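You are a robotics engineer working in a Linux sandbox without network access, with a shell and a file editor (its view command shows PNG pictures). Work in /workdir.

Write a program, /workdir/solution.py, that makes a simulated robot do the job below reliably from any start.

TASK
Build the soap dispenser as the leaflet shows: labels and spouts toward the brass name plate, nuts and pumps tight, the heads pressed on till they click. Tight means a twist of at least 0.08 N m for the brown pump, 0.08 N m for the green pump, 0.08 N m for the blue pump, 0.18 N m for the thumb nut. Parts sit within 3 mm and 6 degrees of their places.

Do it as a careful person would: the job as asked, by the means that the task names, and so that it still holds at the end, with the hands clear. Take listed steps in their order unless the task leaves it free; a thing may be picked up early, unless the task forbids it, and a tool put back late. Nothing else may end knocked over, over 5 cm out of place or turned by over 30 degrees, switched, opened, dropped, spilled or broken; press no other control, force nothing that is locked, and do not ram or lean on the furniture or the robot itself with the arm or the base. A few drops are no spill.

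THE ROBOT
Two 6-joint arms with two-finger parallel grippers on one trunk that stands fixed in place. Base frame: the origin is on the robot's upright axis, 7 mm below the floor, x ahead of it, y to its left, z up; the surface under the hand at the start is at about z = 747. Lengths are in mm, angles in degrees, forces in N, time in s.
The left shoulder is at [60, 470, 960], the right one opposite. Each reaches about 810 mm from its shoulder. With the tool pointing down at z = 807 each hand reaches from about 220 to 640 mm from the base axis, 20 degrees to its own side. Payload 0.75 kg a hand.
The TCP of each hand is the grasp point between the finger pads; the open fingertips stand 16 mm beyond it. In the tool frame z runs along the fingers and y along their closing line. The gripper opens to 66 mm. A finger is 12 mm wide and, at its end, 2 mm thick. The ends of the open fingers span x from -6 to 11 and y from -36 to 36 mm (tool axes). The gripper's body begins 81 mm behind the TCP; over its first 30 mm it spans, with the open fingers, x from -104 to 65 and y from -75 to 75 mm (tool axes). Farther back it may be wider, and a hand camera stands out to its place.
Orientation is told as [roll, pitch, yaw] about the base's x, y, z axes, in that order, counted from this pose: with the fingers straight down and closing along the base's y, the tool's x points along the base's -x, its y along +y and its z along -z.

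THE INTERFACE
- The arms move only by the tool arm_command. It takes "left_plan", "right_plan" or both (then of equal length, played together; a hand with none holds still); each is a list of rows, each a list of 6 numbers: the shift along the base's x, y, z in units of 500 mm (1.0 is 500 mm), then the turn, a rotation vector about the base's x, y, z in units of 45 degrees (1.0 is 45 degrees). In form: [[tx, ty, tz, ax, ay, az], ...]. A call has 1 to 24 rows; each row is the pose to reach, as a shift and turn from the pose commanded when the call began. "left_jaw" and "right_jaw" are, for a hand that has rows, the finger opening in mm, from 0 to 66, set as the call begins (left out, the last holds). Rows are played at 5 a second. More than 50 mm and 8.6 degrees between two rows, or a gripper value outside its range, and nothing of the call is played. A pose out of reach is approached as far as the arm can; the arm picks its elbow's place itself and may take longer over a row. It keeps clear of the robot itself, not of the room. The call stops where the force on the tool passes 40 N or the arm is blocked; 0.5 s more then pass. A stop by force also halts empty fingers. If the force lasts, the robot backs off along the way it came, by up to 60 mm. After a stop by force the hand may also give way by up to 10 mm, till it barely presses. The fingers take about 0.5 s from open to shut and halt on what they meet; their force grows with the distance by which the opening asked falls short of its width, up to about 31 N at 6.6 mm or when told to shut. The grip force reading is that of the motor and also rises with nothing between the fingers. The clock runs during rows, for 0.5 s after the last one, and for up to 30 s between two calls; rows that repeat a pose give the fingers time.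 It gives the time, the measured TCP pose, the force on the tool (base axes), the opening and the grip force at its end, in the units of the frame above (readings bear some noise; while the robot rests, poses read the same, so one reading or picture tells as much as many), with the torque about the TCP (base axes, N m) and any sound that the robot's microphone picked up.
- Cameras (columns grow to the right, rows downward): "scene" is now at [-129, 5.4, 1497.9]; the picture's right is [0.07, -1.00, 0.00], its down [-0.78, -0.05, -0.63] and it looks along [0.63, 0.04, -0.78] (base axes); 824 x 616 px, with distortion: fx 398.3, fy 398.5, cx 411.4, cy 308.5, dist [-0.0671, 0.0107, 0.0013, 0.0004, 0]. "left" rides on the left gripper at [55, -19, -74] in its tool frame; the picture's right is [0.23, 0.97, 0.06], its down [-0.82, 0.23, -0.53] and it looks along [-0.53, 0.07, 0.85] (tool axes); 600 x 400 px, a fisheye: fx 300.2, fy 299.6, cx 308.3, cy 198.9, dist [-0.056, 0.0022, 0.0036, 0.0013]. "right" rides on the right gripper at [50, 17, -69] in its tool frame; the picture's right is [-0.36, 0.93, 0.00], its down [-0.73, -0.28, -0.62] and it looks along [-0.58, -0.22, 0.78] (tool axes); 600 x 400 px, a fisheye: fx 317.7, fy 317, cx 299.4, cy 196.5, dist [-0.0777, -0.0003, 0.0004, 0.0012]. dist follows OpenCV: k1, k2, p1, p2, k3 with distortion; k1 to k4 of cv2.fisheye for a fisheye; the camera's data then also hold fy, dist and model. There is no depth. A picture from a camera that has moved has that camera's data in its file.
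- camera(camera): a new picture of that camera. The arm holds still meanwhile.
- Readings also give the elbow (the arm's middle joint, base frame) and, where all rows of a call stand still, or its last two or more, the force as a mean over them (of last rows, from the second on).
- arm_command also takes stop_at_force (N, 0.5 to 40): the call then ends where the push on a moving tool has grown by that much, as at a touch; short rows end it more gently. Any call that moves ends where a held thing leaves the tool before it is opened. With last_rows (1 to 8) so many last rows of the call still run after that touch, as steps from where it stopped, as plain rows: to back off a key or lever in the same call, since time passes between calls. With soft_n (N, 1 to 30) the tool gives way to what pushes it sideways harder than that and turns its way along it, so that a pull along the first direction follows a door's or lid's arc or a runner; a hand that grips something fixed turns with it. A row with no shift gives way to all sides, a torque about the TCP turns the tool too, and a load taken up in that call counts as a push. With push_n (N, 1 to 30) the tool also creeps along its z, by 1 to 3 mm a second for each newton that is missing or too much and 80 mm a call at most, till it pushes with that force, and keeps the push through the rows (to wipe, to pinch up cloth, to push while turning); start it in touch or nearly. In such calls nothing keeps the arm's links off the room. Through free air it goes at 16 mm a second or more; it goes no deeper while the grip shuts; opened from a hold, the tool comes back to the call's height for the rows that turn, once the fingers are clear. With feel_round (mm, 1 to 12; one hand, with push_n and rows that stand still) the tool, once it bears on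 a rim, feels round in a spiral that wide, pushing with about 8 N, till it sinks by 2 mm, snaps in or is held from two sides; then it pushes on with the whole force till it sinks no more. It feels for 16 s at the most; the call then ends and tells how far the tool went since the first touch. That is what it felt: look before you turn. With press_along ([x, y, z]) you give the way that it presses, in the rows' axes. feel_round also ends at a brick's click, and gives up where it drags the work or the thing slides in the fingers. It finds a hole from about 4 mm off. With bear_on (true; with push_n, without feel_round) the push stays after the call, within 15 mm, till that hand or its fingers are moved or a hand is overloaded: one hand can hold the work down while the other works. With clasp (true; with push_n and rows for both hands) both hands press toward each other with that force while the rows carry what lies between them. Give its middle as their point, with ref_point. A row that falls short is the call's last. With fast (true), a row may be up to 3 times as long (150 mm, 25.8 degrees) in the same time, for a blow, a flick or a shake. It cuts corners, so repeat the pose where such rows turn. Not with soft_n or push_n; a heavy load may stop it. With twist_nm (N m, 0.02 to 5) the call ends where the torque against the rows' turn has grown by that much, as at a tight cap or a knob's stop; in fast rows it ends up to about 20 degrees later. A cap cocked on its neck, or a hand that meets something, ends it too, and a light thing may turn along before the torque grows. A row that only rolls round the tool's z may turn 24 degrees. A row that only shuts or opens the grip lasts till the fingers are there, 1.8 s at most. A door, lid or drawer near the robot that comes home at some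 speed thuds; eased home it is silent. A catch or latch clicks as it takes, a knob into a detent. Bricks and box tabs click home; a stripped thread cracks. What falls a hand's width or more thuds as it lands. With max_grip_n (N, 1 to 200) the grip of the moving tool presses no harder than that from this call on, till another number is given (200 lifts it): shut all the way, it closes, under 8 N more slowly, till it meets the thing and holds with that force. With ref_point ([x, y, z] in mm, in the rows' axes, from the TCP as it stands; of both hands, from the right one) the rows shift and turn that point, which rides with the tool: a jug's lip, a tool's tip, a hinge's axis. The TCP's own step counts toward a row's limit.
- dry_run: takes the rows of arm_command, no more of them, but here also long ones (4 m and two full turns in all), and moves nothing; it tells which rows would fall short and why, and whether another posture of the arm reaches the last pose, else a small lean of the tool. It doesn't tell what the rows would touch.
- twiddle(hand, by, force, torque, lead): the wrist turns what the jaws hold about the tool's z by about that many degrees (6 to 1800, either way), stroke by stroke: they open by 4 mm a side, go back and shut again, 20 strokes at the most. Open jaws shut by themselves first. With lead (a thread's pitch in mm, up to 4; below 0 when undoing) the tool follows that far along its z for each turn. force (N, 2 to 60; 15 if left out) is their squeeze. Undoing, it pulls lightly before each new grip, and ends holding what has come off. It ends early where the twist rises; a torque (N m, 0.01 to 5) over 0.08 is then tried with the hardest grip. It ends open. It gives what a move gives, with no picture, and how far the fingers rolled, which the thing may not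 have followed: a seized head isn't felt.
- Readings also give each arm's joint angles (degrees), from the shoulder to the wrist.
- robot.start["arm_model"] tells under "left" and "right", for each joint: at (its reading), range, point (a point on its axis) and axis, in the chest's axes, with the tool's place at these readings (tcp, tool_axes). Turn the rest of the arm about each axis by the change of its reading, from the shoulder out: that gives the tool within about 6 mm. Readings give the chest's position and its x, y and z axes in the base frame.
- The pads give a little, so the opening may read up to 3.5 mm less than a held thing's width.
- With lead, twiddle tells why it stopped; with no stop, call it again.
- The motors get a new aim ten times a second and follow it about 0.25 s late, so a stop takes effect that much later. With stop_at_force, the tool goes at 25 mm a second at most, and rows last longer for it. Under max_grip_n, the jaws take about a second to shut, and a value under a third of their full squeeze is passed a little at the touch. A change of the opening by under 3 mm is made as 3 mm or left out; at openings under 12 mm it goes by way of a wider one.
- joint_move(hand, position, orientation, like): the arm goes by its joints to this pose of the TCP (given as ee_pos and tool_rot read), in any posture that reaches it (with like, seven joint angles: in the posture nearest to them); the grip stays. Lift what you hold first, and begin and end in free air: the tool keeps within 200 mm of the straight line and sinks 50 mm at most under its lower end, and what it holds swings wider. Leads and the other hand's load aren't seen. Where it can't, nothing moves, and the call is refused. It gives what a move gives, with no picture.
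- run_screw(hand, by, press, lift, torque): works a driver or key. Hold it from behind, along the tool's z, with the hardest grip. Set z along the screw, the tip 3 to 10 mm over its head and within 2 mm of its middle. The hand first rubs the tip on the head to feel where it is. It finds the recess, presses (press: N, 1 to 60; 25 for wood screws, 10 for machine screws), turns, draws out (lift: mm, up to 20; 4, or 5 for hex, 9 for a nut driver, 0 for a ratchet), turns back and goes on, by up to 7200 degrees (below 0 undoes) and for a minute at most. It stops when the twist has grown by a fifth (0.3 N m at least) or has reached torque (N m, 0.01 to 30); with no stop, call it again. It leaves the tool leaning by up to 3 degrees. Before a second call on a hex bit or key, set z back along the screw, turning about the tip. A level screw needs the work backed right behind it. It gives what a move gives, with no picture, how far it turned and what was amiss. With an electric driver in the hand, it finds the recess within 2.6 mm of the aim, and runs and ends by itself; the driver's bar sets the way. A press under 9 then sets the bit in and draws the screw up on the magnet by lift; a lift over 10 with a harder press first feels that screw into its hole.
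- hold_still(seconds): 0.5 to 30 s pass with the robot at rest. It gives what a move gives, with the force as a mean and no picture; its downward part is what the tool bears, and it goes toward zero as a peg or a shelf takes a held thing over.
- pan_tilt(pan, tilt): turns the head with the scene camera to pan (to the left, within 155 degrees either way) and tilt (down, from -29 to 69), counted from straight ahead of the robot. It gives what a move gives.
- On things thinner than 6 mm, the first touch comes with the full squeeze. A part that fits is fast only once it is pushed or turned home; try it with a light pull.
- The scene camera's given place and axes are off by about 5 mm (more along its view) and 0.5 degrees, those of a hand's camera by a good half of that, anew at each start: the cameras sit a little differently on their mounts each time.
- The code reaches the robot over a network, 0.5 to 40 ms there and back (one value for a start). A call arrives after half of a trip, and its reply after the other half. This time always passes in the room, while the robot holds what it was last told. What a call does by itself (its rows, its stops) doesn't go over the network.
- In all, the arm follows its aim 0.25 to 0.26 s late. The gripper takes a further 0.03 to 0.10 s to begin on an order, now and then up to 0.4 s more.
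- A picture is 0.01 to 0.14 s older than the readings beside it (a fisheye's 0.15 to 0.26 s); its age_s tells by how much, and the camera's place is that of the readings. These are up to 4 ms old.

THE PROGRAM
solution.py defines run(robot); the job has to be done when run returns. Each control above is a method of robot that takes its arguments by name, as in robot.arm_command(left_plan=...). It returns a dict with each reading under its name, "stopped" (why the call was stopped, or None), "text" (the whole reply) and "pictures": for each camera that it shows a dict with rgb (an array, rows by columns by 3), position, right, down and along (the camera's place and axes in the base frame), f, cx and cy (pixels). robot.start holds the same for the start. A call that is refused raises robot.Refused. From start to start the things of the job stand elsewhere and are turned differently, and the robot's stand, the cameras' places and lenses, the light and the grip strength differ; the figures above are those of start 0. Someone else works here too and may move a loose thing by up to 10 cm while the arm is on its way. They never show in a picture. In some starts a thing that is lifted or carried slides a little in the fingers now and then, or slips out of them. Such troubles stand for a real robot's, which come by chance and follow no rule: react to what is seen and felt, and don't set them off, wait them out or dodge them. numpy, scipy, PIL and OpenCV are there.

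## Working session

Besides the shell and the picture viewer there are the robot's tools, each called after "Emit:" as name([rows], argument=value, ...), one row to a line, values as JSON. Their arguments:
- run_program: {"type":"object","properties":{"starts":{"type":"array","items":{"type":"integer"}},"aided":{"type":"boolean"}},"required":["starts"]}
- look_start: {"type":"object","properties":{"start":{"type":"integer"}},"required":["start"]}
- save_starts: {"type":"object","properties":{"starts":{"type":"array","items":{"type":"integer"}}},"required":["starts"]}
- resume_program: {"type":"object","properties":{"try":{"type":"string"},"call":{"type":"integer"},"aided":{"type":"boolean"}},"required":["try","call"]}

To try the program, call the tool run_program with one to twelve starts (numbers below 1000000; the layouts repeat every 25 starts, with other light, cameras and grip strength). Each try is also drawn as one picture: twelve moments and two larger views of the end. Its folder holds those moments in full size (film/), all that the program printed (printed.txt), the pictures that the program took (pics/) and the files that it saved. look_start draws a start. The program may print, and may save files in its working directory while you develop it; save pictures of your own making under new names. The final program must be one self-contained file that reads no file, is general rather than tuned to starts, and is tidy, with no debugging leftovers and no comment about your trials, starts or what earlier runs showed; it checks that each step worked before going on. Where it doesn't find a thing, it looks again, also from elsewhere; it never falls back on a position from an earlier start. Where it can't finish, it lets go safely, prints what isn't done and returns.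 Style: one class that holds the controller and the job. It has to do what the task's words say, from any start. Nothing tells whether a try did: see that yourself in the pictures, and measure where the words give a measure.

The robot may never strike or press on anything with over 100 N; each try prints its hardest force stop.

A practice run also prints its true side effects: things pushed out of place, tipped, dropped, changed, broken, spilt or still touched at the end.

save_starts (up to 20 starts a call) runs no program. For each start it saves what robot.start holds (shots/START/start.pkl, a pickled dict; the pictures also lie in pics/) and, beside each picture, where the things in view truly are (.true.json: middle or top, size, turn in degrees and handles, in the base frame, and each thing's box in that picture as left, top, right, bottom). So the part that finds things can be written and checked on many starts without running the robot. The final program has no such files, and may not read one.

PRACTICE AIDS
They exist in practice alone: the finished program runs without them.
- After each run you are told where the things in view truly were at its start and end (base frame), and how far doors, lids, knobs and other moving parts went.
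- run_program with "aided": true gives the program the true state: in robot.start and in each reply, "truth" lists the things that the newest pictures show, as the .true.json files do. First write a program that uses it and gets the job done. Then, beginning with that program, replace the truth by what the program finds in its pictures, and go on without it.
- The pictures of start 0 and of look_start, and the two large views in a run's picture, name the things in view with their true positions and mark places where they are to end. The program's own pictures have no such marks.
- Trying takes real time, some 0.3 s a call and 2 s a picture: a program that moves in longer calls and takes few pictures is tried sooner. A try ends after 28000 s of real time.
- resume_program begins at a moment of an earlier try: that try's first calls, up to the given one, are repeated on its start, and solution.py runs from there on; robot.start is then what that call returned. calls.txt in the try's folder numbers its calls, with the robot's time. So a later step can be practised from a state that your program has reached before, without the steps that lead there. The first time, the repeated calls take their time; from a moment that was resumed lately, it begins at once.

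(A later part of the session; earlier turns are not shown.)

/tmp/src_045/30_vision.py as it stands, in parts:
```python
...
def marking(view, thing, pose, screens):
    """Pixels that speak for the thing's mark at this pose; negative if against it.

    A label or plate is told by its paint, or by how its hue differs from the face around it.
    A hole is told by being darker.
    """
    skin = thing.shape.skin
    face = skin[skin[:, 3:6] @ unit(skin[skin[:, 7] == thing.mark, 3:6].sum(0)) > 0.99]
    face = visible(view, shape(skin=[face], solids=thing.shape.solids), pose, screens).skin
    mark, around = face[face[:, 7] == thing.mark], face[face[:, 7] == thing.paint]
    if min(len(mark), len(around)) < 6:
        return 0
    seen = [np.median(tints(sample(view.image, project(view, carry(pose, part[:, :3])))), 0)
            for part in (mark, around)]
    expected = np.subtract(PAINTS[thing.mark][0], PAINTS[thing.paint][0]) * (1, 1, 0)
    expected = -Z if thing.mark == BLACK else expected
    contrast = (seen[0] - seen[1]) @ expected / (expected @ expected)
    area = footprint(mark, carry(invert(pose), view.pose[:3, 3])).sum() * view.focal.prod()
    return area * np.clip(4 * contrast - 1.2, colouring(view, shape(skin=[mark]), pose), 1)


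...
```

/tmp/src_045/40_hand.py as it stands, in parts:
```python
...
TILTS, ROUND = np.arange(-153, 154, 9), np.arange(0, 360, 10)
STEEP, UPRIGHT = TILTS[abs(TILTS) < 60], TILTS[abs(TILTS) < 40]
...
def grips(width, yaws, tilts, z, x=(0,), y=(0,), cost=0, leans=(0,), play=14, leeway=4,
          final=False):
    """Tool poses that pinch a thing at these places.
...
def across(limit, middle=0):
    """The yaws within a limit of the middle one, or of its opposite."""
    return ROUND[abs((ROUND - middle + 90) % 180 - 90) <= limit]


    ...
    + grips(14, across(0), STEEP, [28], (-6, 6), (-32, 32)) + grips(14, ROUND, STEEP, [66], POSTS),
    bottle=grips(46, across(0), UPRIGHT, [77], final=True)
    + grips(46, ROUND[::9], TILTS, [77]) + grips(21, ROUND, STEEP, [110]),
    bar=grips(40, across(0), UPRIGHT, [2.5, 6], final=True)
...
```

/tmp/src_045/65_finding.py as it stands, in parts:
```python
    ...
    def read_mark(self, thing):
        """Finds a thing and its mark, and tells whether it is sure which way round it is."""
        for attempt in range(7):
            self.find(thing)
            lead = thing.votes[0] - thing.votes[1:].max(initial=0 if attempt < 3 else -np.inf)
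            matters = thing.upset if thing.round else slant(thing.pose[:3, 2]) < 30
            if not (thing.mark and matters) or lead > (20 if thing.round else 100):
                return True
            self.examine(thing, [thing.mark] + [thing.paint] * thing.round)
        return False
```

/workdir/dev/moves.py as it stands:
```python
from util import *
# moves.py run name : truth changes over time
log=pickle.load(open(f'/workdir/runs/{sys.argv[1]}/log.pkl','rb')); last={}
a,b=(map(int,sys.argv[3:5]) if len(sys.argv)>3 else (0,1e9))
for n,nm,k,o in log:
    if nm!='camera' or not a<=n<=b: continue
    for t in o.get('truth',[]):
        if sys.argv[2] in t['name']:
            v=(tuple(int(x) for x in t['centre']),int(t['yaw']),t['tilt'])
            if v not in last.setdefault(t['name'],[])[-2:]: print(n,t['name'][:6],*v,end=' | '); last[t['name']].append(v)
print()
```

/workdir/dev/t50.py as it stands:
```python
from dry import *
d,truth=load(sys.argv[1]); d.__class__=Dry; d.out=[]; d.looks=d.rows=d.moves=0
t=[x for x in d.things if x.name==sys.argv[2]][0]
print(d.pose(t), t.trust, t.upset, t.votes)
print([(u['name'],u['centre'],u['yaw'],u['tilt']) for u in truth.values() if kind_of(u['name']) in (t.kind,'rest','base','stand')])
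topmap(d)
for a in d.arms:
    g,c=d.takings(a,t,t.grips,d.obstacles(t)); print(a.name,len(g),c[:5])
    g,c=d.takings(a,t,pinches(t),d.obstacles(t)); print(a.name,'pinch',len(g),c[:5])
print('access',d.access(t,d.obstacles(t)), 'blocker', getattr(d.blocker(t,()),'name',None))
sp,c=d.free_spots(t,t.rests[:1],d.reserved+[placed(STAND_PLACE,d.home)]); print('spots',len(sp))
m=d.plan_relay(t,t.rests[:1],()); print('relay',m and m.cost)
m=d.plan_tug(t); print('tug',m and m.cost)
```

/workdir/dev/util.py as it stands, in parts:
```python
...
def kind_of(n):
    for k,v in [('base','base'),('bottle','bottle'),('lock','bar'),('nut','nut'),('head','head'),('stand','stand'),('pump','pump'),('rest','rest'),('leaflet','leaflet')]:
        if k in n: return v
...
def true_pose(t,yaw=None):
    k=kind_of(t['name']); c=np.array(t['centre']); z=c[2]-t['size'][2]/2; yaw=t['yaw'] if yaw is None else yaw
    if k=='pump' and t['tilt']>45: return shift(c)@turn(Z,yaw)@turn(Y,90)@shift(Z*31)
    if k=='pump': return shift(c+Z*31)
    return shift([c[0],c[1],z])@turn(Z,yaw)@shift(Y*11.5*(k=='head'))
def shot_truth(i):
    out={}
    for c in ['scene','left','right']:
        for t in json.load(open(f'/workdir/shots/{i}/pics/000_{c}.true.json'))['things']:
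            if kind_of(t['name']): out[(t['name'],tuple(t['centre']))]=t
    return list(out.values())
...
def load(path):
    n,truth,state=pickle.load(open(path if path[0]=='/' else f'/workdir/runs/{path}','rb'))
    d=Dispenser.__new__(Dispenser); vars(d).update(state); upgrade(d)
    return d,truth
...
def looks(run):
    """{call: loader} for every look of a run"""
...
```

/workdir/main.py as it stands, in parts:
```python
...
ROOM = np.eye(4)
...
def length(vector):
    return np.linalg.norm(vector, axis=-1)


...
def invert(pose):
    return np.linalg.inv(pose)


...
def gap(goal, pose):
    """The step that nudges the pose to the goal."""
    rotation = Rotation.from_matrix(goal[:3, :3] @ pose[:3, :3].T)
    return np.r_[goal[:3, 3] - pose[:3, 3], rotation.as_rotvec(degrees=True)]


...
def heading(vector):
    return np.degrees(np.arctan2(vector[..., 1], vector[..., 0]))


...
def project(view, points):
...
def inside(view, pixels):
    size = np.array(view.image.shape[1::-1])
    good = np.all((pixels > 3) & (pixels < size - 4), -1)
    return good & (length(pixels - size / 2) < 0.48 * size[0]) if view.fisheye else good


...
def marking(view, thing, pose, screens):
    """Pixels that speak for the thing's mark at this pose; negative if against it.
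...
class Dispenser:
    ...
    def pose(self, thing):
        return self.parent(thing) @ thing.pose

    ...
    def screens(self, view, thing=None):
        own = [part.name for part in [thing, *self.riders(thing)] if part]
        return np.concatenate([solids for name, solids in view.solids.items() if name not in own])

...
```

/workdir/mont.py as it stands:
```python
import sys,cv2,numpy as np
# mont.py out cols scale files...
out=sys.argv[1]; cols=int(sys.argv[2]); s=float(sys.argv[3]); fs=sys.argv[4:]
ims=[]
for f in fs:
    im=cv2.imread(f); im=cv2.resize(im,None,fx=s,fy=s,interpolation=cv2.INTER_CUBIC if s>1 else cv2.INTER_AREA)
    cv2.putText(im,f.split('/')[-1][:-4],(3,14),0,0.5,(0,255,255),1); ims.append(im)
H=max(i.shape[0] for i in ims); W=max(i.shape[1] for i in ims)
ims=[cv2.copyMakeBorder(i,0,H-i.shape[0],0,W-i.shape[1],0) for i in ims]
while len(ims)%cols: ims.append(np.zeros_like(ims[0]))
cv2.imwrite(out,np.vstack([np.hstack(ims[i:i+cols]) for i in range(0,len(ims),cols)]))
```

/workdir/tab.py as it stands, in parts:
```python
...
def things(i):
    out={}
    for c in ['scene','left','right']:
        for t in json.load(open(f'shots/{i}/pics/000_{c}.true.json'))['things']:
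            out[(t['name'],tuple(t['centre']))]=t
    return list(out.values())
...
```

```bash
cd /workdir && for d in runs/03[5-9]_* runs/04[0-5]_*; do [ -f $d/dev.txt ] || continue; awk -v r=$(basename $d) '/gripped/{split($1,a,/[][]/); n=a[2]; nm=$3" "$4; sub(/ [0-9.]+$/,"",nm); show=0} /jump/{split($1,a,/[][]/); if (index($0,nm) && a[2]-n<9 && nm!="base" && nm!="") {print r, $0; show=a[2]}} /stray|^Trouble/{ if(show){print "     ", $0; show=0}} /sunk|BEGIN/{show=0}' $d/dev.txt | tr -s ' ' | cut -c1-130; done | head -100
```

```text
035_start4 [638] jump green pump [20.6 0.03 0.05 2.9 -0.22 1.83 -0.3 ]
035_start8 [55] jump brown bottle [55.76 3. 3.78 2.61 2.77 -2.25 1.75]
035_start8 [182] jump green bottle [40.63 1.88 -1.07 -4.81 -0.61 -1.71 0.99]
035_start8 [821] jump blue pump [29.73 0.26 1.68 1.46 5.26 0.98 -0.46]
035_start8 [824] jump blue pump [21.2 -0. 0.05 -1.19 3. -4.15 1.4 ]
035_start9 [168] jump green bottle [47.69 0.32 0.47 -6.01 0.16 0.03 0.5 ]
035_start9 [677] jump blue pump [22.34 -0.74 0.07 3.27 -2.97 -1.69 -0.63]
036_start12 [51] jump green bottle [38.99 3.4 -2.07 3.52 -0.98 -1.02 -1.84]
036_start12 [137] jump blue head [47.33 0.48 -0.38 1.1 2.2 -7.58 2.06]
036_start12 [312] jump lock bar [43.92 -1.62 3.6 6.91 4.28 -2.89 49.36]
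036_start12 [325] jump lock bar [28.63 -0.03 -0.49 -1.33 0.27 -4. 0.12]
036_start13 [101] jump pump stand [31.74 0.62 -0.8 -1.27 -0.65 -0.31 -0.09]
036_start13 [1062] jump green head [37.13 0.17 0.83 -0.31 4.31 -0.21 4.16]
036_start14 [62] jump brown pump [113.46 -4.17 -7.92 3.06 -1.53 -0.18 -2.23]
036_start15 [126] jump green bottle [ 80.77 -2.41 -2.29 -10.1 -1.12 1.13 -2.7 ]
036_start15 [159] jump blue bottle [22.67 1.98 -0.12 1.65 0.09 -2.49 -1.58]
036_start15 [199] jump lock bar [ 86.71 -10.81 -7.31 13.8 0.28 -0.32 -35.16]
036_start17 [64] jump green bottle [44.26 1.42 0.13 -5.84 -0.17 -0.97 -2.59]
036_start19 [255] jump blue bottle [199.04 0.3 -0.19 0.15 -0.58 -0.34 -4.57]
036_start19 [281] jump blue bottle [69.07 -0.36 0.88 -6.85 1.3 -1.12 0.55]
036_start21 [239] jump blue bottle [21.09 0.37 -6.47 -5.37 -3.92 -0.43 0.18]
036_start21 [529] jump brown pump [52.87 -0.48 -0.39 -6.62 1.95 1.17 -0.42]
036_start22 [82] jump brown pump [41.85 -1.43 0.13 1.16 -0.99 4.36 -2.59]
039_start27 [872] jump brown head [29.27 1.22 0.21 1.03 0.21 -0.4 -3.73]
039_start28 [803] jump brown head [20.3 1.42 0.82 0.07 -0.01 -0.5 -5.04]
039_start30 [104] jump brown pump [52.64 -1.63 -4.3 2.31 -4.06 1.7 -2. ]
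039_start30 [149] jump brown bottle [27.23 -1.24 0.36 -5.56 -0.05 0.93 -0.43]
039_start30 [239] jump blue bottle [26.27 -1.04 1.04 -5.24 0.93 0.65 -0.08]
039_start30 [303] jump first nut [ 30.58 0.81 -0.47 1.29 -10.91 -5.8 -0.27]
 [303] stray [-0.55 -0.38 -2.52 10.36 -5.34 0.5 ]
039_start30 [695] jump brown pump [784.51 -3.18 -0.07 -4.7 1.71 -31.35 -2.68]
 Trouble: the left arm was stopped: stopped in row 5 (left hand): the force on the tool passed its limit at 49 N (the readings are
039_start30 [797] jump brown pump [437.1 -1.91 -0.45 -6.18 10.01 -17.72 0.96]
 Trouble: the left arm was stopped: stopped in row 7 (left hand): the held thing left the tool; the commanded pose is now the meas
039_start30 [801] jump brown pump [31.71 8.71 2.7 7.24 -1.28 0.58 41.09]
 Trouble: the left arm was stopped: stopped in row 14 (left hand): the arm was blocked (hand on something outside); the commanded 
039_start30 [922] jump brown pump [768.24 2.11 1.42 -6.98 25.86 4.79 8.36]
 [922] stray [-0.96 0.42 -0.52 8.53 26.57 -0.45]
039_start32 [159] jump green bottle [52.9 4.15 2.92 2.9 2.29 -2.95 -0. ]
039_start32 [245] jump blue bottle [46.45 3.72 -4.09 1.82 -3.03 -2.82 0.15]
039_start33 [1166] jump blue head [25.12 0.2 -0.31 1.43 -0.04 1.06 -3.3 ]
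039_start42 [228] jump blue bottle [63.53 5.19 -1.58 1.45 -0.74 -2.44 -2.31]
039_start42 [633] jump green pump [23.55 -0.57 -1.04 3.88 -0.44 -0.13 0.14]
039_start47 [79] jump brown pump [113.51 -0.14 -1.32 -7.55 -3.53 5.17 -2.4 ]
039_start47 [255] jump brown bottle [27.9 2.96 1.16 2.5 1.06 -2.46 0.3 ]
039_start47 [258] jump brown bottle [27.21 1.94 0.88 -5.88 0.13 -1.41 -0.76]
039_start49 [306] jump lock bar [24.03 -0.06 -0.23 -3.96 -1.06 0.02 -0.05]
043_start54 [820] jump brown head [32.1 3.8 0.47 -1.76 2.08 -3.12 -1.44]
043_start59 [135] jump blue pump [35.52 -3.37 -3.35 -0.19 0.09 1.31 0.46]
043_start59 [301] jump first nut [25.21 -0.47 -0.33 -4.76 1.66 2.56 0.85]
 [305] stray [ 0.25 0.31 8. 0.47 1.89 -0.87]
043_start63 [55] jump pump stand [21.45 0.89 -0.95 -2.76 -1.08 -0.92 -0.41]
043_start63 [100] jump pump stand [21.6 -1.35 -0.16 -2.54 0.1 1.59 -0.24]
043_start63 [845] jump brown head [42.61 3.89 0.61 -2.12 -0.95 -4.93 -0.06]
043_start63 [1032] jump blue head [91.48 0.19 3.08 -2.03 9.84 0.17 -8.36]
 [1032] stray [ 0.14 -0.66 3.93 -7.5 4.53 8.09]
043_start68 [189] jump brown bottle [110.13 -0.57 0.84 -9.14 -0.08 0.14 0.28]
043_start69 [337] jump lock bar [1081.6 10.46 -10.7 -11.25 -69.07 -66.89 -0.43]
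 [338] stray [-14.84 -0.24 2.28 0.66 -95.98 0.04]
043_start69 [433] jump lock bar [44.47 0.02 -7.09 1.38 1.21 0.84 97.62]
 Trouble: the lock bar can't be moved
043_start71 [51] jump pump stand [24.84 1.23 -1.14 -2.07 -1.35 -1.19 -0.5 ]
 Trouble: the grip missed the brown pump
043_start71 [96] jump pump stand [20.24 -1.35 -1.09 -2.28 0.1 1.46 -0.49]
043_start73 [187] jump green bottle [20.63 -2.09 1.06 0.34 0.06 1.1 0.09]
043_start73 [586] jump brown pump [20.62 0.08 0.16 0.13 -1.99 4.31 0.21]
044_start77 [877] jump brown head [83.95 1.01 0.25 2.07 1.09 -2.31 -7.57]
044_start77 [950] jump blue head [1132.61 -8.78 -0.04 -1.43 2.05 10.37 28.43]
 [950] stray [ -2.76 -5.76 3.15 -11.37 4.09 -28.59]
044_start80 [838] jump brown head [132.46 0. -0.66 1.5 -0.54 0.48 10.01]
044_start81 [923] jump blue head [21.07 -0.69 0.51 1.22 1.6 2.19 3.83]
044_start83 [59] jump brown bottle [20.68 -0.66 2.81 1.48 0.25 0.82 -1.37]
044_start91 [199] jump brown bottle [61.18 -0.92 0.47 -6.54 0.5 0.61 0.65]
044_start96 [649] jump pump stand [27.19 1.36 -1. -2.52 -1.36 -1.05 -0.66]
044_start96 [1193] jump pump stand [36.94 2.2 -0.68 -2.88 -1.46 -1.35 -0.62]
044_start97 [83] jump brown pump [38.82 -1.07 -0.32 -1.43 -3.14 4.57 -2.91]
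045_start100 [231] jump blue bottle [31.5 -1.14 -0.27 -2.61 3.65 -0.5 -0.43]
 Trouble: practice drop
045_start100 [944] jump green head [45.9 2.05 -0.71 0.88 -1.2 -7.37 0.64]
045_start101 [424] jump blue bottle [22.13 -0.2 -1.84 2.54 -1.77 -0.36 -1.87]
045_start101 [494] jump lock bar [ 85.85 1.78 25.47 5.56 9.1 1.34 -13.46]
045_start101 [496] jump lock bar [ 59.65 4.2 12.31 -6.06 -11.75 1.52 -6.23]
045_start101 [1157] jump brown head [108.64 5.33 3.24 -2.06 -0.35 -0.46 -31.09]
045_start101 [1385] jump green head [42.89 1.03 0.16 2.07 -0.81 -1.23 -5.27]
 Trouble: practice drop
045_start101 [1405] jump green head [27.3 -0.55 0.49 -1.2 3.95 1.58 -2.24]
045_start107 [533] jump first nut [ 31.69 -2.3 4.28 -13.65 -3.37 -8.78 -2.85]
045_start109 [1003] jump brown head [22.3 -3.32 -1.53 -2.47 -4.6 12.72 1.18]
045_start113 [408] jump lock bar [ 33.73 -18.91 -3.95 0.48 0.11 -1.72 -9.93]
045_start113 [1885] jump blue head [121.84 -0.01 -0.21 1.46 -0.8 0.56 -9.66]
 Trouble: practice drop
045_start115 [219] jump lock bar [226.56 4.27 44.6 12.71 -12.57 8.53 -38.96]
045_start115 [1169] jump brown head [20.75 0.05 3.15 -2.89 -1.04 -0.43 0.44]
045_start115 [1334] jump green head [35.27 -0.82 -1.71 2.98 -4.77 3.26 0.85]
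045_start115 [1452] jump blue head [248.3 -1.5 -1.1 0.8 -2.9 0.96 -13.6 ]
045_start118 [343] jump blue bottle [40.08 0.99 1.33 -6.05 0.31 -0.67 -1.42]
045_start118 [426] jump lock bar [132.44 3.41 0.29 14.05 0.96 -0.4 74.42]
045_start120 [157] jump green bottle [47.68 -5.38 0.96 -2.41 -2.7 1.89 1.82]
045_start120 [225] jump blue bottle [287.7 -0.47 1.24 -15.17 0.82 -0.05 -0.36]
 Trouble: the left arm was stopped: stopped in row 9 (left hand): the held thing left the tool; the commanded pose is now the meas
```

```bash
cd /workdir && export OMP_NUM_THREADS=1 && grep -n 'BEGIN' runs/045_start113/dev.txt | head -3; python dev/moves.py 045_start113 'brown bottle' | cut -c1-900; ./lg 045_start113 100 240 | cut -c1-150 | sed -n '/BEGIN brown/,/BEGIN green/p'
```

```text
81:[174] BEGIN brown bottle t 345.0
130:[226] BEGIN green bottle t 432.4
161:[258] BEGIN blue bottle t 482.5
5 brown  (525, 184, 811) 177 0 | 171 brown  (523, 194, 811) 171 0 | 185 brown  (525, 193, 885) 171 0 | 190 brown  (524, 193, 811) 171 0 | 208 brown  (524, 189, 885) 171 0 | 210 brown  (313, 34, 954) -150 1 | 212 brown  (312, 31, 864) -150 0 | 214 brown  (310, 32, 853) -150 1 | 216 brown  (312, 35, 847) -149 1 | 218 brown  (312, 34, 847) -150 0 | 220 brown  (311, 33, 847) -150 0 | 222 brown  (310, 33, 836) -150 1 | 226 brown  (310, 33, 823) -150 0 | 376 brown  (309, 33, 823) -150 0 | 674 brown  (309, 34, 823) -150 0 | 739 brown  (309, 34, 823) -149 0 | 839 brown  (310, 34, 823) -151 0 | 869 brown  (310, 34, 823) -152 0 | 1230 brown  (310, 35, 823) -152 1 | 1232 brown  (310, 35, 823) -151 2 | 1234 brown  (310, 34, 823) -151 1 | 1239 brown  (310, 34, 823) -152 0 | 1266 brown  (310, 34, 823) -151 0 | 
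[174] BEGIN brown bottle t 345.0
[174] checkpoint rB
[174] move brown bottle left 0.9 [313.19 27.5 759.09] 46 0.1 [ 0. 0. 70.]
[177] left lf:82 base:72 rB:59 bB:71 rP:48
[179] left lf:88 base:74 rB:49 bB:63
[181] gripped brown bottle 46.9 [-0. -0.56 0.24 0.16 -0.31 -0.08]
[185] left base:69 rB:63 bB:73 rP:58
[185] DROP brown bottle [528.8 186.02 822.34]
Trouble: practice drop
[187] TROUBLE let_fall < pick < fetch < mount < install
[187] checkpoint trouble187
[190] seek brown bottle [527. 187. 747.] [60 78 60 0 0]
[190] seek brown bottle [543. 157. 770.] [42 91 39 2 90]
[190] left lf:80 base:73 rB:61 bB:73 rP:49
[194] jump leaflet [37.87 -0.69 1.07 -0.26 0.11 0.98 2.71]
[194] seek brown bottle [525. 186. 748.] [74 51 74 0 0]
[194] right lf:70 base:79 bar:75 rB:74 gB:81 bB:70 rP:83
[194] move brown bottle left 1.0 [313.27 27.66 759.36] 46 1.6 [ 0. 0. 70.]
[199] jump brown bottle [46.23 2.43 9.62 -0.27 0.16 1.67 10.4 ]
[199] seek brown bottle [527. 187. 748.] [60 77 60 0 0]
[199] left lf:77 base:68 rB:63 bB:71
[201] seek brown bottle [527. 187. 748.] [51 77 51 0 0]
[201] seek brown bottle [555. 154. 771.] [44 89 42 0 90]
[201] left lf:88 base:77 rB:53 bB:67
[204] gripped brown bottle 46.9 [-0.87 0.49 -0.97 0.1 -0.15 -0.08]
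[208] left base:71 rB:64 bB:72 rP:57
[210] left lf:87 base:79 bar:91 rB:67 bB:82 2N:81
[212] left lf:77 base:74 bar:88 rB:67 bB:89 2N:82
[212] line [ 2.4 18.93] [ 0.67 -2.31 42.43 0.03 -0.18 -0.21]
[212] truly [ 0.93 -2.32 41.93 0. -179.49]
[214] left lf:79 base:75 bar:88 rB:68 bB:88 2N:81
[214] line [2.24 7.96] [-1.65 -1.52 31.46 0.03 0.23 -0.12]
[214] truly [ -0.31 -0.45 30.94 1. -179.49]
[216] left lf:79 base:75 bar:89 rB:67 bB:88 2N:82
[216] line [1.61 2.84] [ 0.79 1.4 26.34 0.14 0.26 0.29]
[216] truly [ 2.91 1.19 24.94 1. -178.5 ]
[218] left lf:83 base:75 bar:88 rB:70 bB:88 2N:81
[218] line [1.59 2.53] [ 1.42 0.72 26.03 0.07 -0.01 0.12]
[218] truly [ 2.42 0.32 24.93 0. -179.5 ]
[220] left lf:83 base:73 bar:89 rB:67 bB:87 2N:82
[220] line [0.35 2.38] [-0.29 -0.19 25.88 0.07 -0.05 -0.11]
[220] truly [ 1.06 -0.05 24.93 0. -179.51]
[222] left lf:82 base:72 bar:88 rB:69 bB:89 2N:82
[222] sunk [ 1.2 -8.88] [-1.17 -0.25 14.62 -0.06 0.1 -0.1 ] [1.2, -1.8, 2.3]
[222] truly [ 0.2 0.46 13.93 1. -179.51]
[226] left lf:87 base:75 bar:84 rB:66 bB:81 2N:79
[226] seated brown bottle [-0.04 -0.98 1.12 -0.29 -0.72 0.03] 65 65
[226] truly [ 0.21 0.5 0.93 0. -179.54]
[226] RESULT brown bottle ok 87
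[226] BEGIN green bottle t 432.4
```

```bash
cd /workdir && export OMP_NUM_THREADS=1 && cat dev/t43.py | head -20; python mont.py v/a.png 2 0.75 runs/045_start113/o/0194.jpg runs/045_start113/o/0199.jpg runs/045_start113/o/0210.jpg runs/045_start113/o/0226.jpg
```

```text
from util import *
# crops of a thing: t43 name run:call ...
name=sys.argv[1]; out=[]
for a in sys.argv[2:]:
    r,n=a.split(':'); v=looks(r)[int(n)]()
    P=min([P for k,P in v.things.items() if name in k],key=lambda P:length(P[:3,3]-v.pose[:3,3]))
    c=project(v,carry(P,8*Z)[None])[0]; R=int(21*v.focal[0]/length(carry(P,8*Z)-v.pose[:3,3]))
    im=cv2.getRectSubPix(v.image,(2*R,2*R),tuple(map(float,c))); im=cv2.resize(im,(400,400),interpolation=cv2.INTER_CUBIC)
    out.append((255*(im.clip(0,255)[...,::-1]/255)**.7).astype(np.uint8))
while len(out)%4: out.append(out[0]*0)
cv2.imwrite('/workdir/v/a.png',np.vstack([np.hstack(out[i:i+4]) for i in range(0,len(out),4)]))
```

View /workdir/v/a.png

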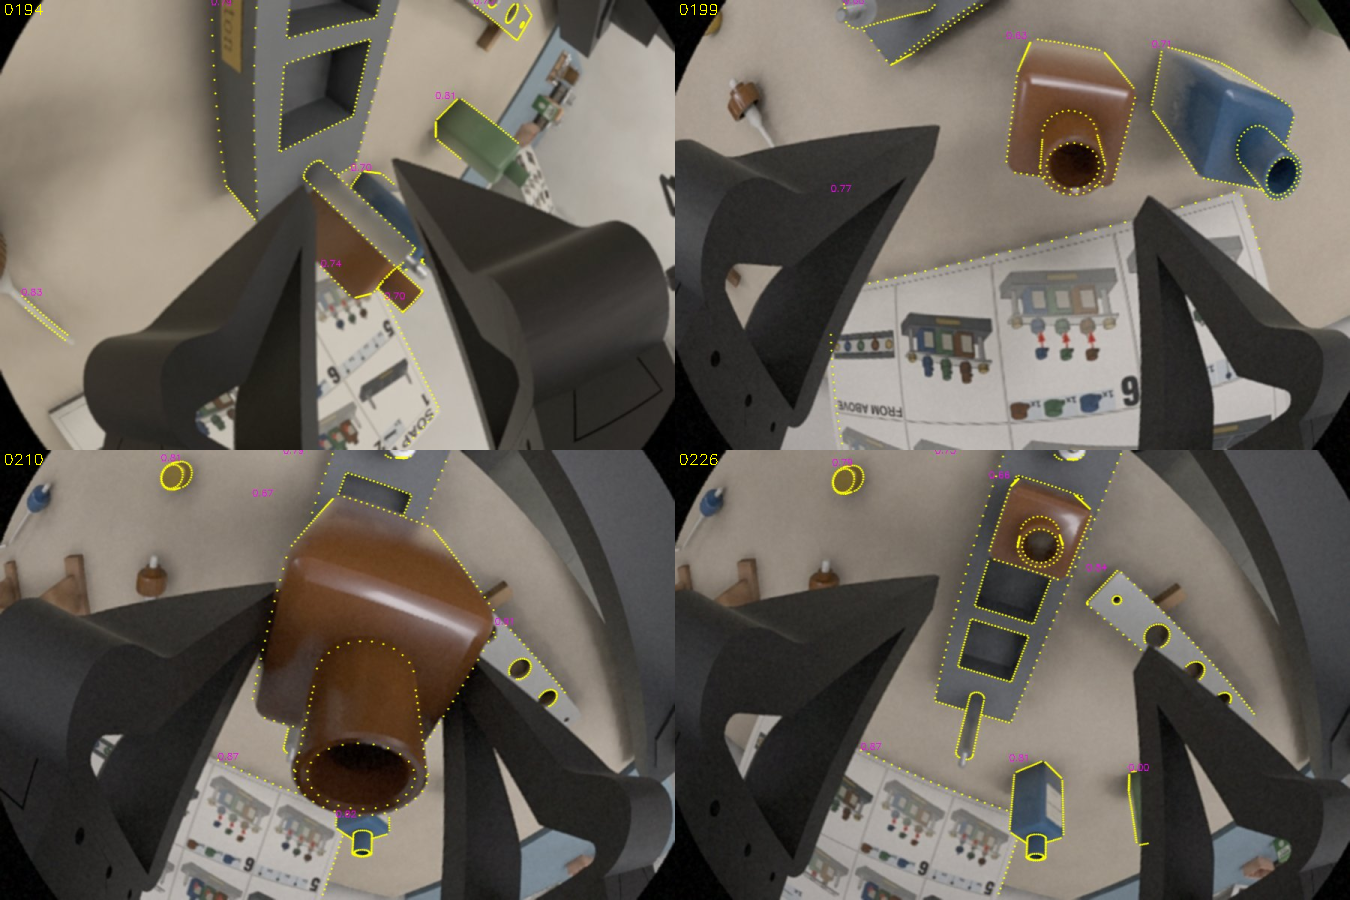

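```bash
cd /workdir/dev && export OMP_NUM_THREADS=1 && cat > t51.py <<'E'
from util import *
L=looks('045_start113'); d,_=load('045_start113/trouble187.pkl'); t=d.bottles[0]; print(t.votes)
for n in (177,179,185,190,194,199,201,208,210,226):
    v=L[n](); P=v.things[t.name]
    print(n,round(heading(P[:3,0])),[round(marking(v,t,P@w,v.screens(t.name))) for w in t.twins])
E
python t51.py
```

```text
[  612.14 -2951.12 -2586.57     0.  ]
177 170 [0, 0, 0, 0]
179 170 [0, 0, 0, 0]
185 170 [0, 0, 0, 0]
190 -10 [0, 0, 0, 0]
194 -20 [276, 0, 0, 0]
199 -10 [0, 0, 0, 0]
201 -10 [0, 0, 0, 0]
208 -10 [0, 0, 0, 0]
210 30 [0, 0, 0, 0]
226 30 [0, 0, 0, 0]
```

```bash
cd /workdir && export OMP_NUM_THREADS=1 && ./e <<'E'
sub('src/30_vision.py','''    if min(len(mark), len(around)) < 6:
        return 0''','''    if len(mark) < np.sum(skin[:, 7] == thing.mark) / 2 or len(around) < 6:
        return 0''')
sub('src/65_finding.py','lead > (20 if thing.round else 100)','lead > (20 if thing.round else 300)')
sub('src/40_hand.py','''    bottle=grips(46, across(0), UPRIGHT, [77], final=True)
    + grips(46, ROUND[::9], TILTS, [77])''','''    bottle=grips(46, across(0), UPRIGHT, [71, 77], final=True)
    + grips(46, ROUND[::9], TILTS, [71, 77])''')
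E
./build.sh; cd dev; for a in "045_start109/trouble218.pkl|blue bottle" "045_start100/trouble337.pkl|lock bar" "045_start103/trouble230.pkl|lock bar" "045_start124/trouble376.pkl|first nut"; do IFS='|' read p n <<< "$a"; echo "== $a"; python t50.py $p "$n"; cp ../v/a.png /tmp/m_${p:9:3}.png; done; cd ..; python mont.py v/a.png 2 0.6 /tmp/m_109.png /tmp/m_100.png /tmp/m_103.png /tmp/m_124.png
```

```text
== 045_start109/trouble218.pkl|blue bottle
[[  0.01  -0.86   0.5  310.65]
 [ -0.02   0.5    0.86 286.27]
 [ -1.    -0.02  -0.02 765.28]
 [  0.     0.     0.     1.  ]] 0.7701337184830913 1 [   0.      0.      0.   -920.64]
[('dispenser base', [422.0, 184.0, 806.0], -166.0, 0), ('brown bottle', [483.0, 198.0, 818.0], -166.0, 0), ('green bottle', [423.0, 184.0, 818.0], -166.0, 0), ('blue bottle', [338.0, 340.0, 769.0], 150.0, 90), ('bar rest', [281.0, 369.0, 752.0], -104.0, 0), ('pump stand', [544.0, -248.0, 800.0], -34.0, 0)]
left 75 [0.29 0.38 0.38 0.52 0.61]
left pinch 80 [0.42 0.43 0.46 0.57 0.64]
right 0 []
right pinch 0 []
access inf blocker None
spots 841
relay None
tug None
== 045_start100/trouble337.pkl|lock bar
[[  0.73   0.69  -0.02 310.68]
 [ -0.67   0.72   0.18 233.82]
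 [  0.13  -0.12   0.98 761.99]
 [  0.     0.     0.     1.  ]] 0.8881231645911615 1 [0.]
[('dispenser base', [348.0, 108.0, 808.0], -5.0, 0), ('lock bar', [311.0, 234.0, 769.0], 137.0, 11), ('bar rest', [284.0, 331.0, 754.0], -79.0, 0), ('pump stand', [563.0, -241.0, 802.0], -71.0, 0)]
left 59 [0.37 0.43 0.51 0.52 0.53]
left pinch 80 [0.39 0.45 0.45 0.59 0.59]
right 0 []
right pinch 0 []
access inf blocker None
spots 132
relay None
tug None
== 045_start103/trouble230.pkl|lock bar
[[ -0.23   0.97  -0.   374.45]
 [ -0.97  -0.23   0.   356.94]
 [  0.     0.01   1.   729.05]
 [  0.     0.     0.     1.  ]] 0.8540227192643416 1 [0.]
[('dispenser base', [465.0, 250.0, 792.0], -79.0, 0), ('lock bar', [374.0, 360.0, 734.0], 77.0, 0), ('pump stand', [538.0, -111.0, 786.0], -117.0, 0), ('bar rest', [283.0, 416.0, 738.0], -87.0, 0)]
left 0 []
left pinch 80 [0.49 0.51 0.59 0.6  0.63]
right 0 []
right pinch 0 []
access inf blocker None
spots 29
relay None
tug None
== 045_start124/trouble376.pkl|first nut
[[  0.99   0.16   0.02 365.61]
 [  0.16  -0.99   0.05 179.02]
 [  0.03  -0.05  -1.   750.71]
 [  0.     0.     0.     1.  ]] 0.769334060164551 1 [200.13   0.  ]
[('dispenser base', [375.0, -107.0, 795.0], 167.0, 0), ('thumb nut', [376.0, 173.0, 743.0], 121.0, 180), ('thumb nut', [406.0, -297.0, 743.0], 47.0, 0), ('bar rest', [412.0, 216.0, 742.0], -82.0, 0), ('pump stand', [569.0, -314.0, 790.0], -91.0, 0)]
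left 0 []
left pinch 0 []
right 0 []
right pinch 0 []
access inf blocker None
spots 1207
relay None
tug None
```

View /workdir/v/a.png

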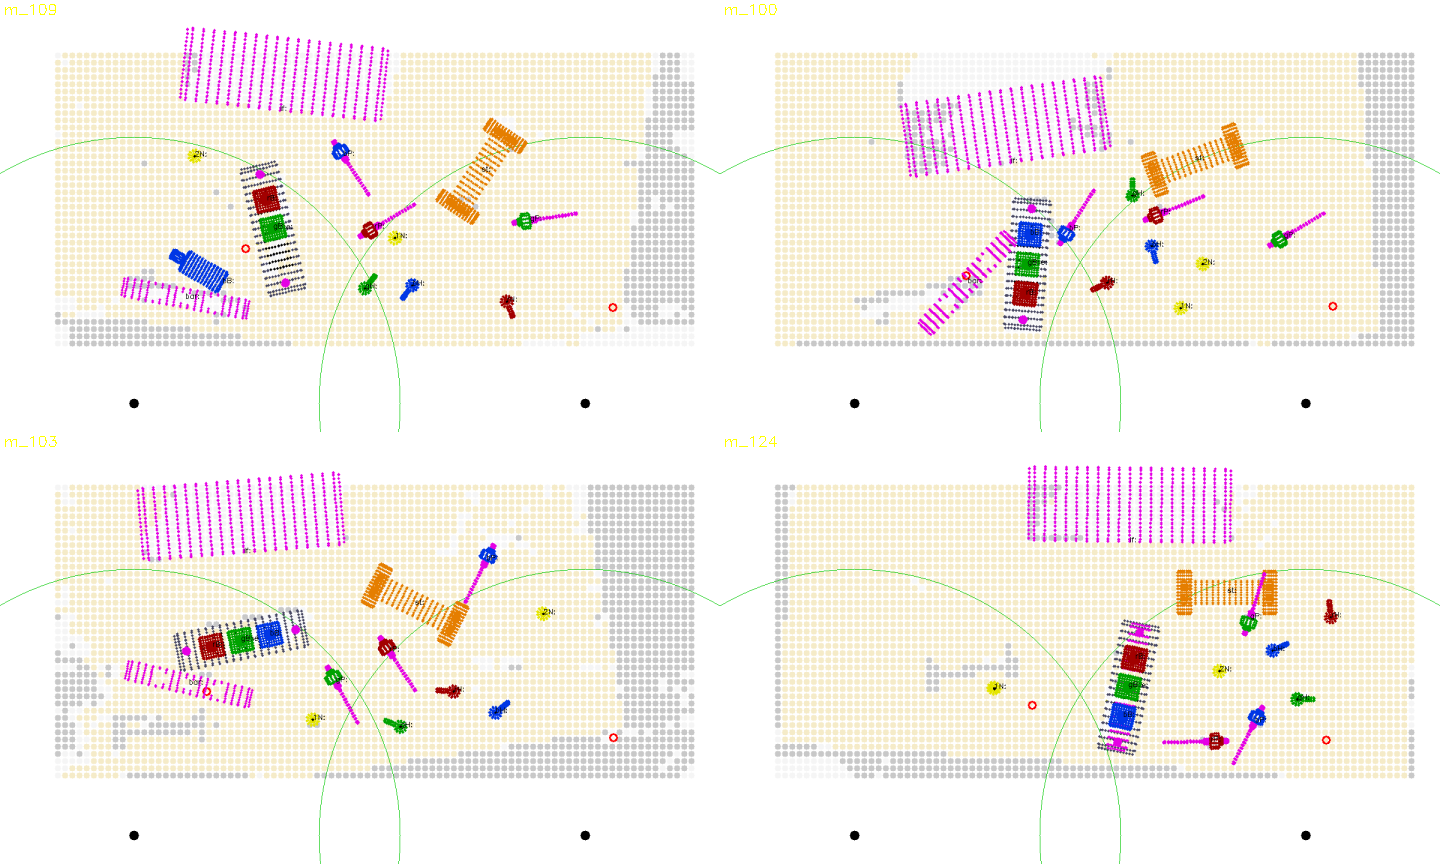

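```bash
cd /workdir/dev && export OMP_NUM_THREADS=1 && cat > t52.py <<'E'
from util import *
for i in range(25):
    T=shot_truth(i); r=[t for t in T if kind_of(t['name'])=='rest']; b=[t for t in T if kind_of(t['name'])=='bar']
    if r and b:
        g=gap(invert(true_pose(b[0]))@true_pose(r[0]),ROOM); print(i,r[0]['size'],g[[0,1,2,5]],end=' | ')
L=looks('045_start124'); out=[]
d,truth=load('045_start124/trouble376.pkl'); P=true_pose(truth['bar rest'])
for n in sorted(L):
    if 280<n<400:
        v=L[n](); c=project(v,P[None,:3,3])
        if inside(v,c)[0] and length(c[0]-(300,150))<170 and length(v.pose[:3,3]-P[:3,3])<350: out.append(n)
print(out)
E
python t52.py
```

```text
0 [172.0, 70.0, 14.0] [  -4.29   -1.28  -14.   -179.  ] | 1 [172.0, 70.0, 14.0] [  5.44  -2.09 -14.    14.  ] | 2 [172.0, 70.0, 14.0] [  3.15  -0.24 -14.    21.  ] | 3 [172.0, 70.0, 14.0] [  -5.85   -2.41  -14.   -173.  ] | 4 [172.0, 70.0, 14.0] [ -2.48  -3.29 -14.   164.  ] | 5 [172.0, 70.0, 14.0] [ -4.97   0.52 -14.   180.  ] | 6 [172.0, 70.0, 14.0] [  2.18  -5.41 -14.   -10.  ] | 7 [172.0, 70.0, 14.0] [  -5.1    -0.03  -14.   -178.  ] | 8 [172.0, 70.0, 14.0] [ -1.94   3.64 -14.   -13.  ] | 9 [172.0, 70.0, 14.0] [  2.66  -3.59 -14.   176.  ] | 11 [172.0, 70.0, 14.0] [ -4.61   1.94 -14.   -20.  ] | 12 [172.0, 70.0, 14.0] [ -3.47   0.98 -14.    13.  ] | 13 [172.0, 70.0, 14.0] [ -0.46   3.13 -14.   -11.  ] | 14 [172.0, 70.0, 14.0] [ -1.65   1.51 -14.   154.  ] | 15 [172.0, 70.0, 14.0] [  5.54  -1.81 -14.   -19.  ] | 16 [172.0, 70.0, 14.0] [  2.24  -0.02 -14.   162.  ] | 17 [172.0, 70.0, 14.0] [  0.89   2.05 -14.    12.  ] | 18 [172.0, 70.0, 14.0] [  0.   0. -14.   9.] | 19 [172.0, 70.0, 14.0] [ -1.   5. -14. 178.] | 20 [172.0, 70.0, 14.0] [  5.91   1.04 -14.   170.  ] | 21 [172.0, 70.0, 14.0] [ -2.27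  -5.37 -14.    -4.  ] | 22 [172.0, 70.0, 14.0] [  0.09  -5.   -14.     8.  ] | 23 [172.0, 70.0, 14.0] [   2.84   -4.58  -14.   -178.  ] | 24 [172.0, 70.0, 14.0] [  1.69   3.63 -14.   -17.  ] | [284, 286, 293, 299, 352, 355, 362, 370, 376, 379, 382, 385, 388, 391, 394, 397]
```

```bash
cd /workdir && python mont.py v/a.png 2 0.7 runs/045_start124/o/0284.jpg runs/045_start124/o/0362.jpg runs/045_start124/o/0370.jpg runs/045_start124/o/0376.jpg
```

```text
(no output)
```

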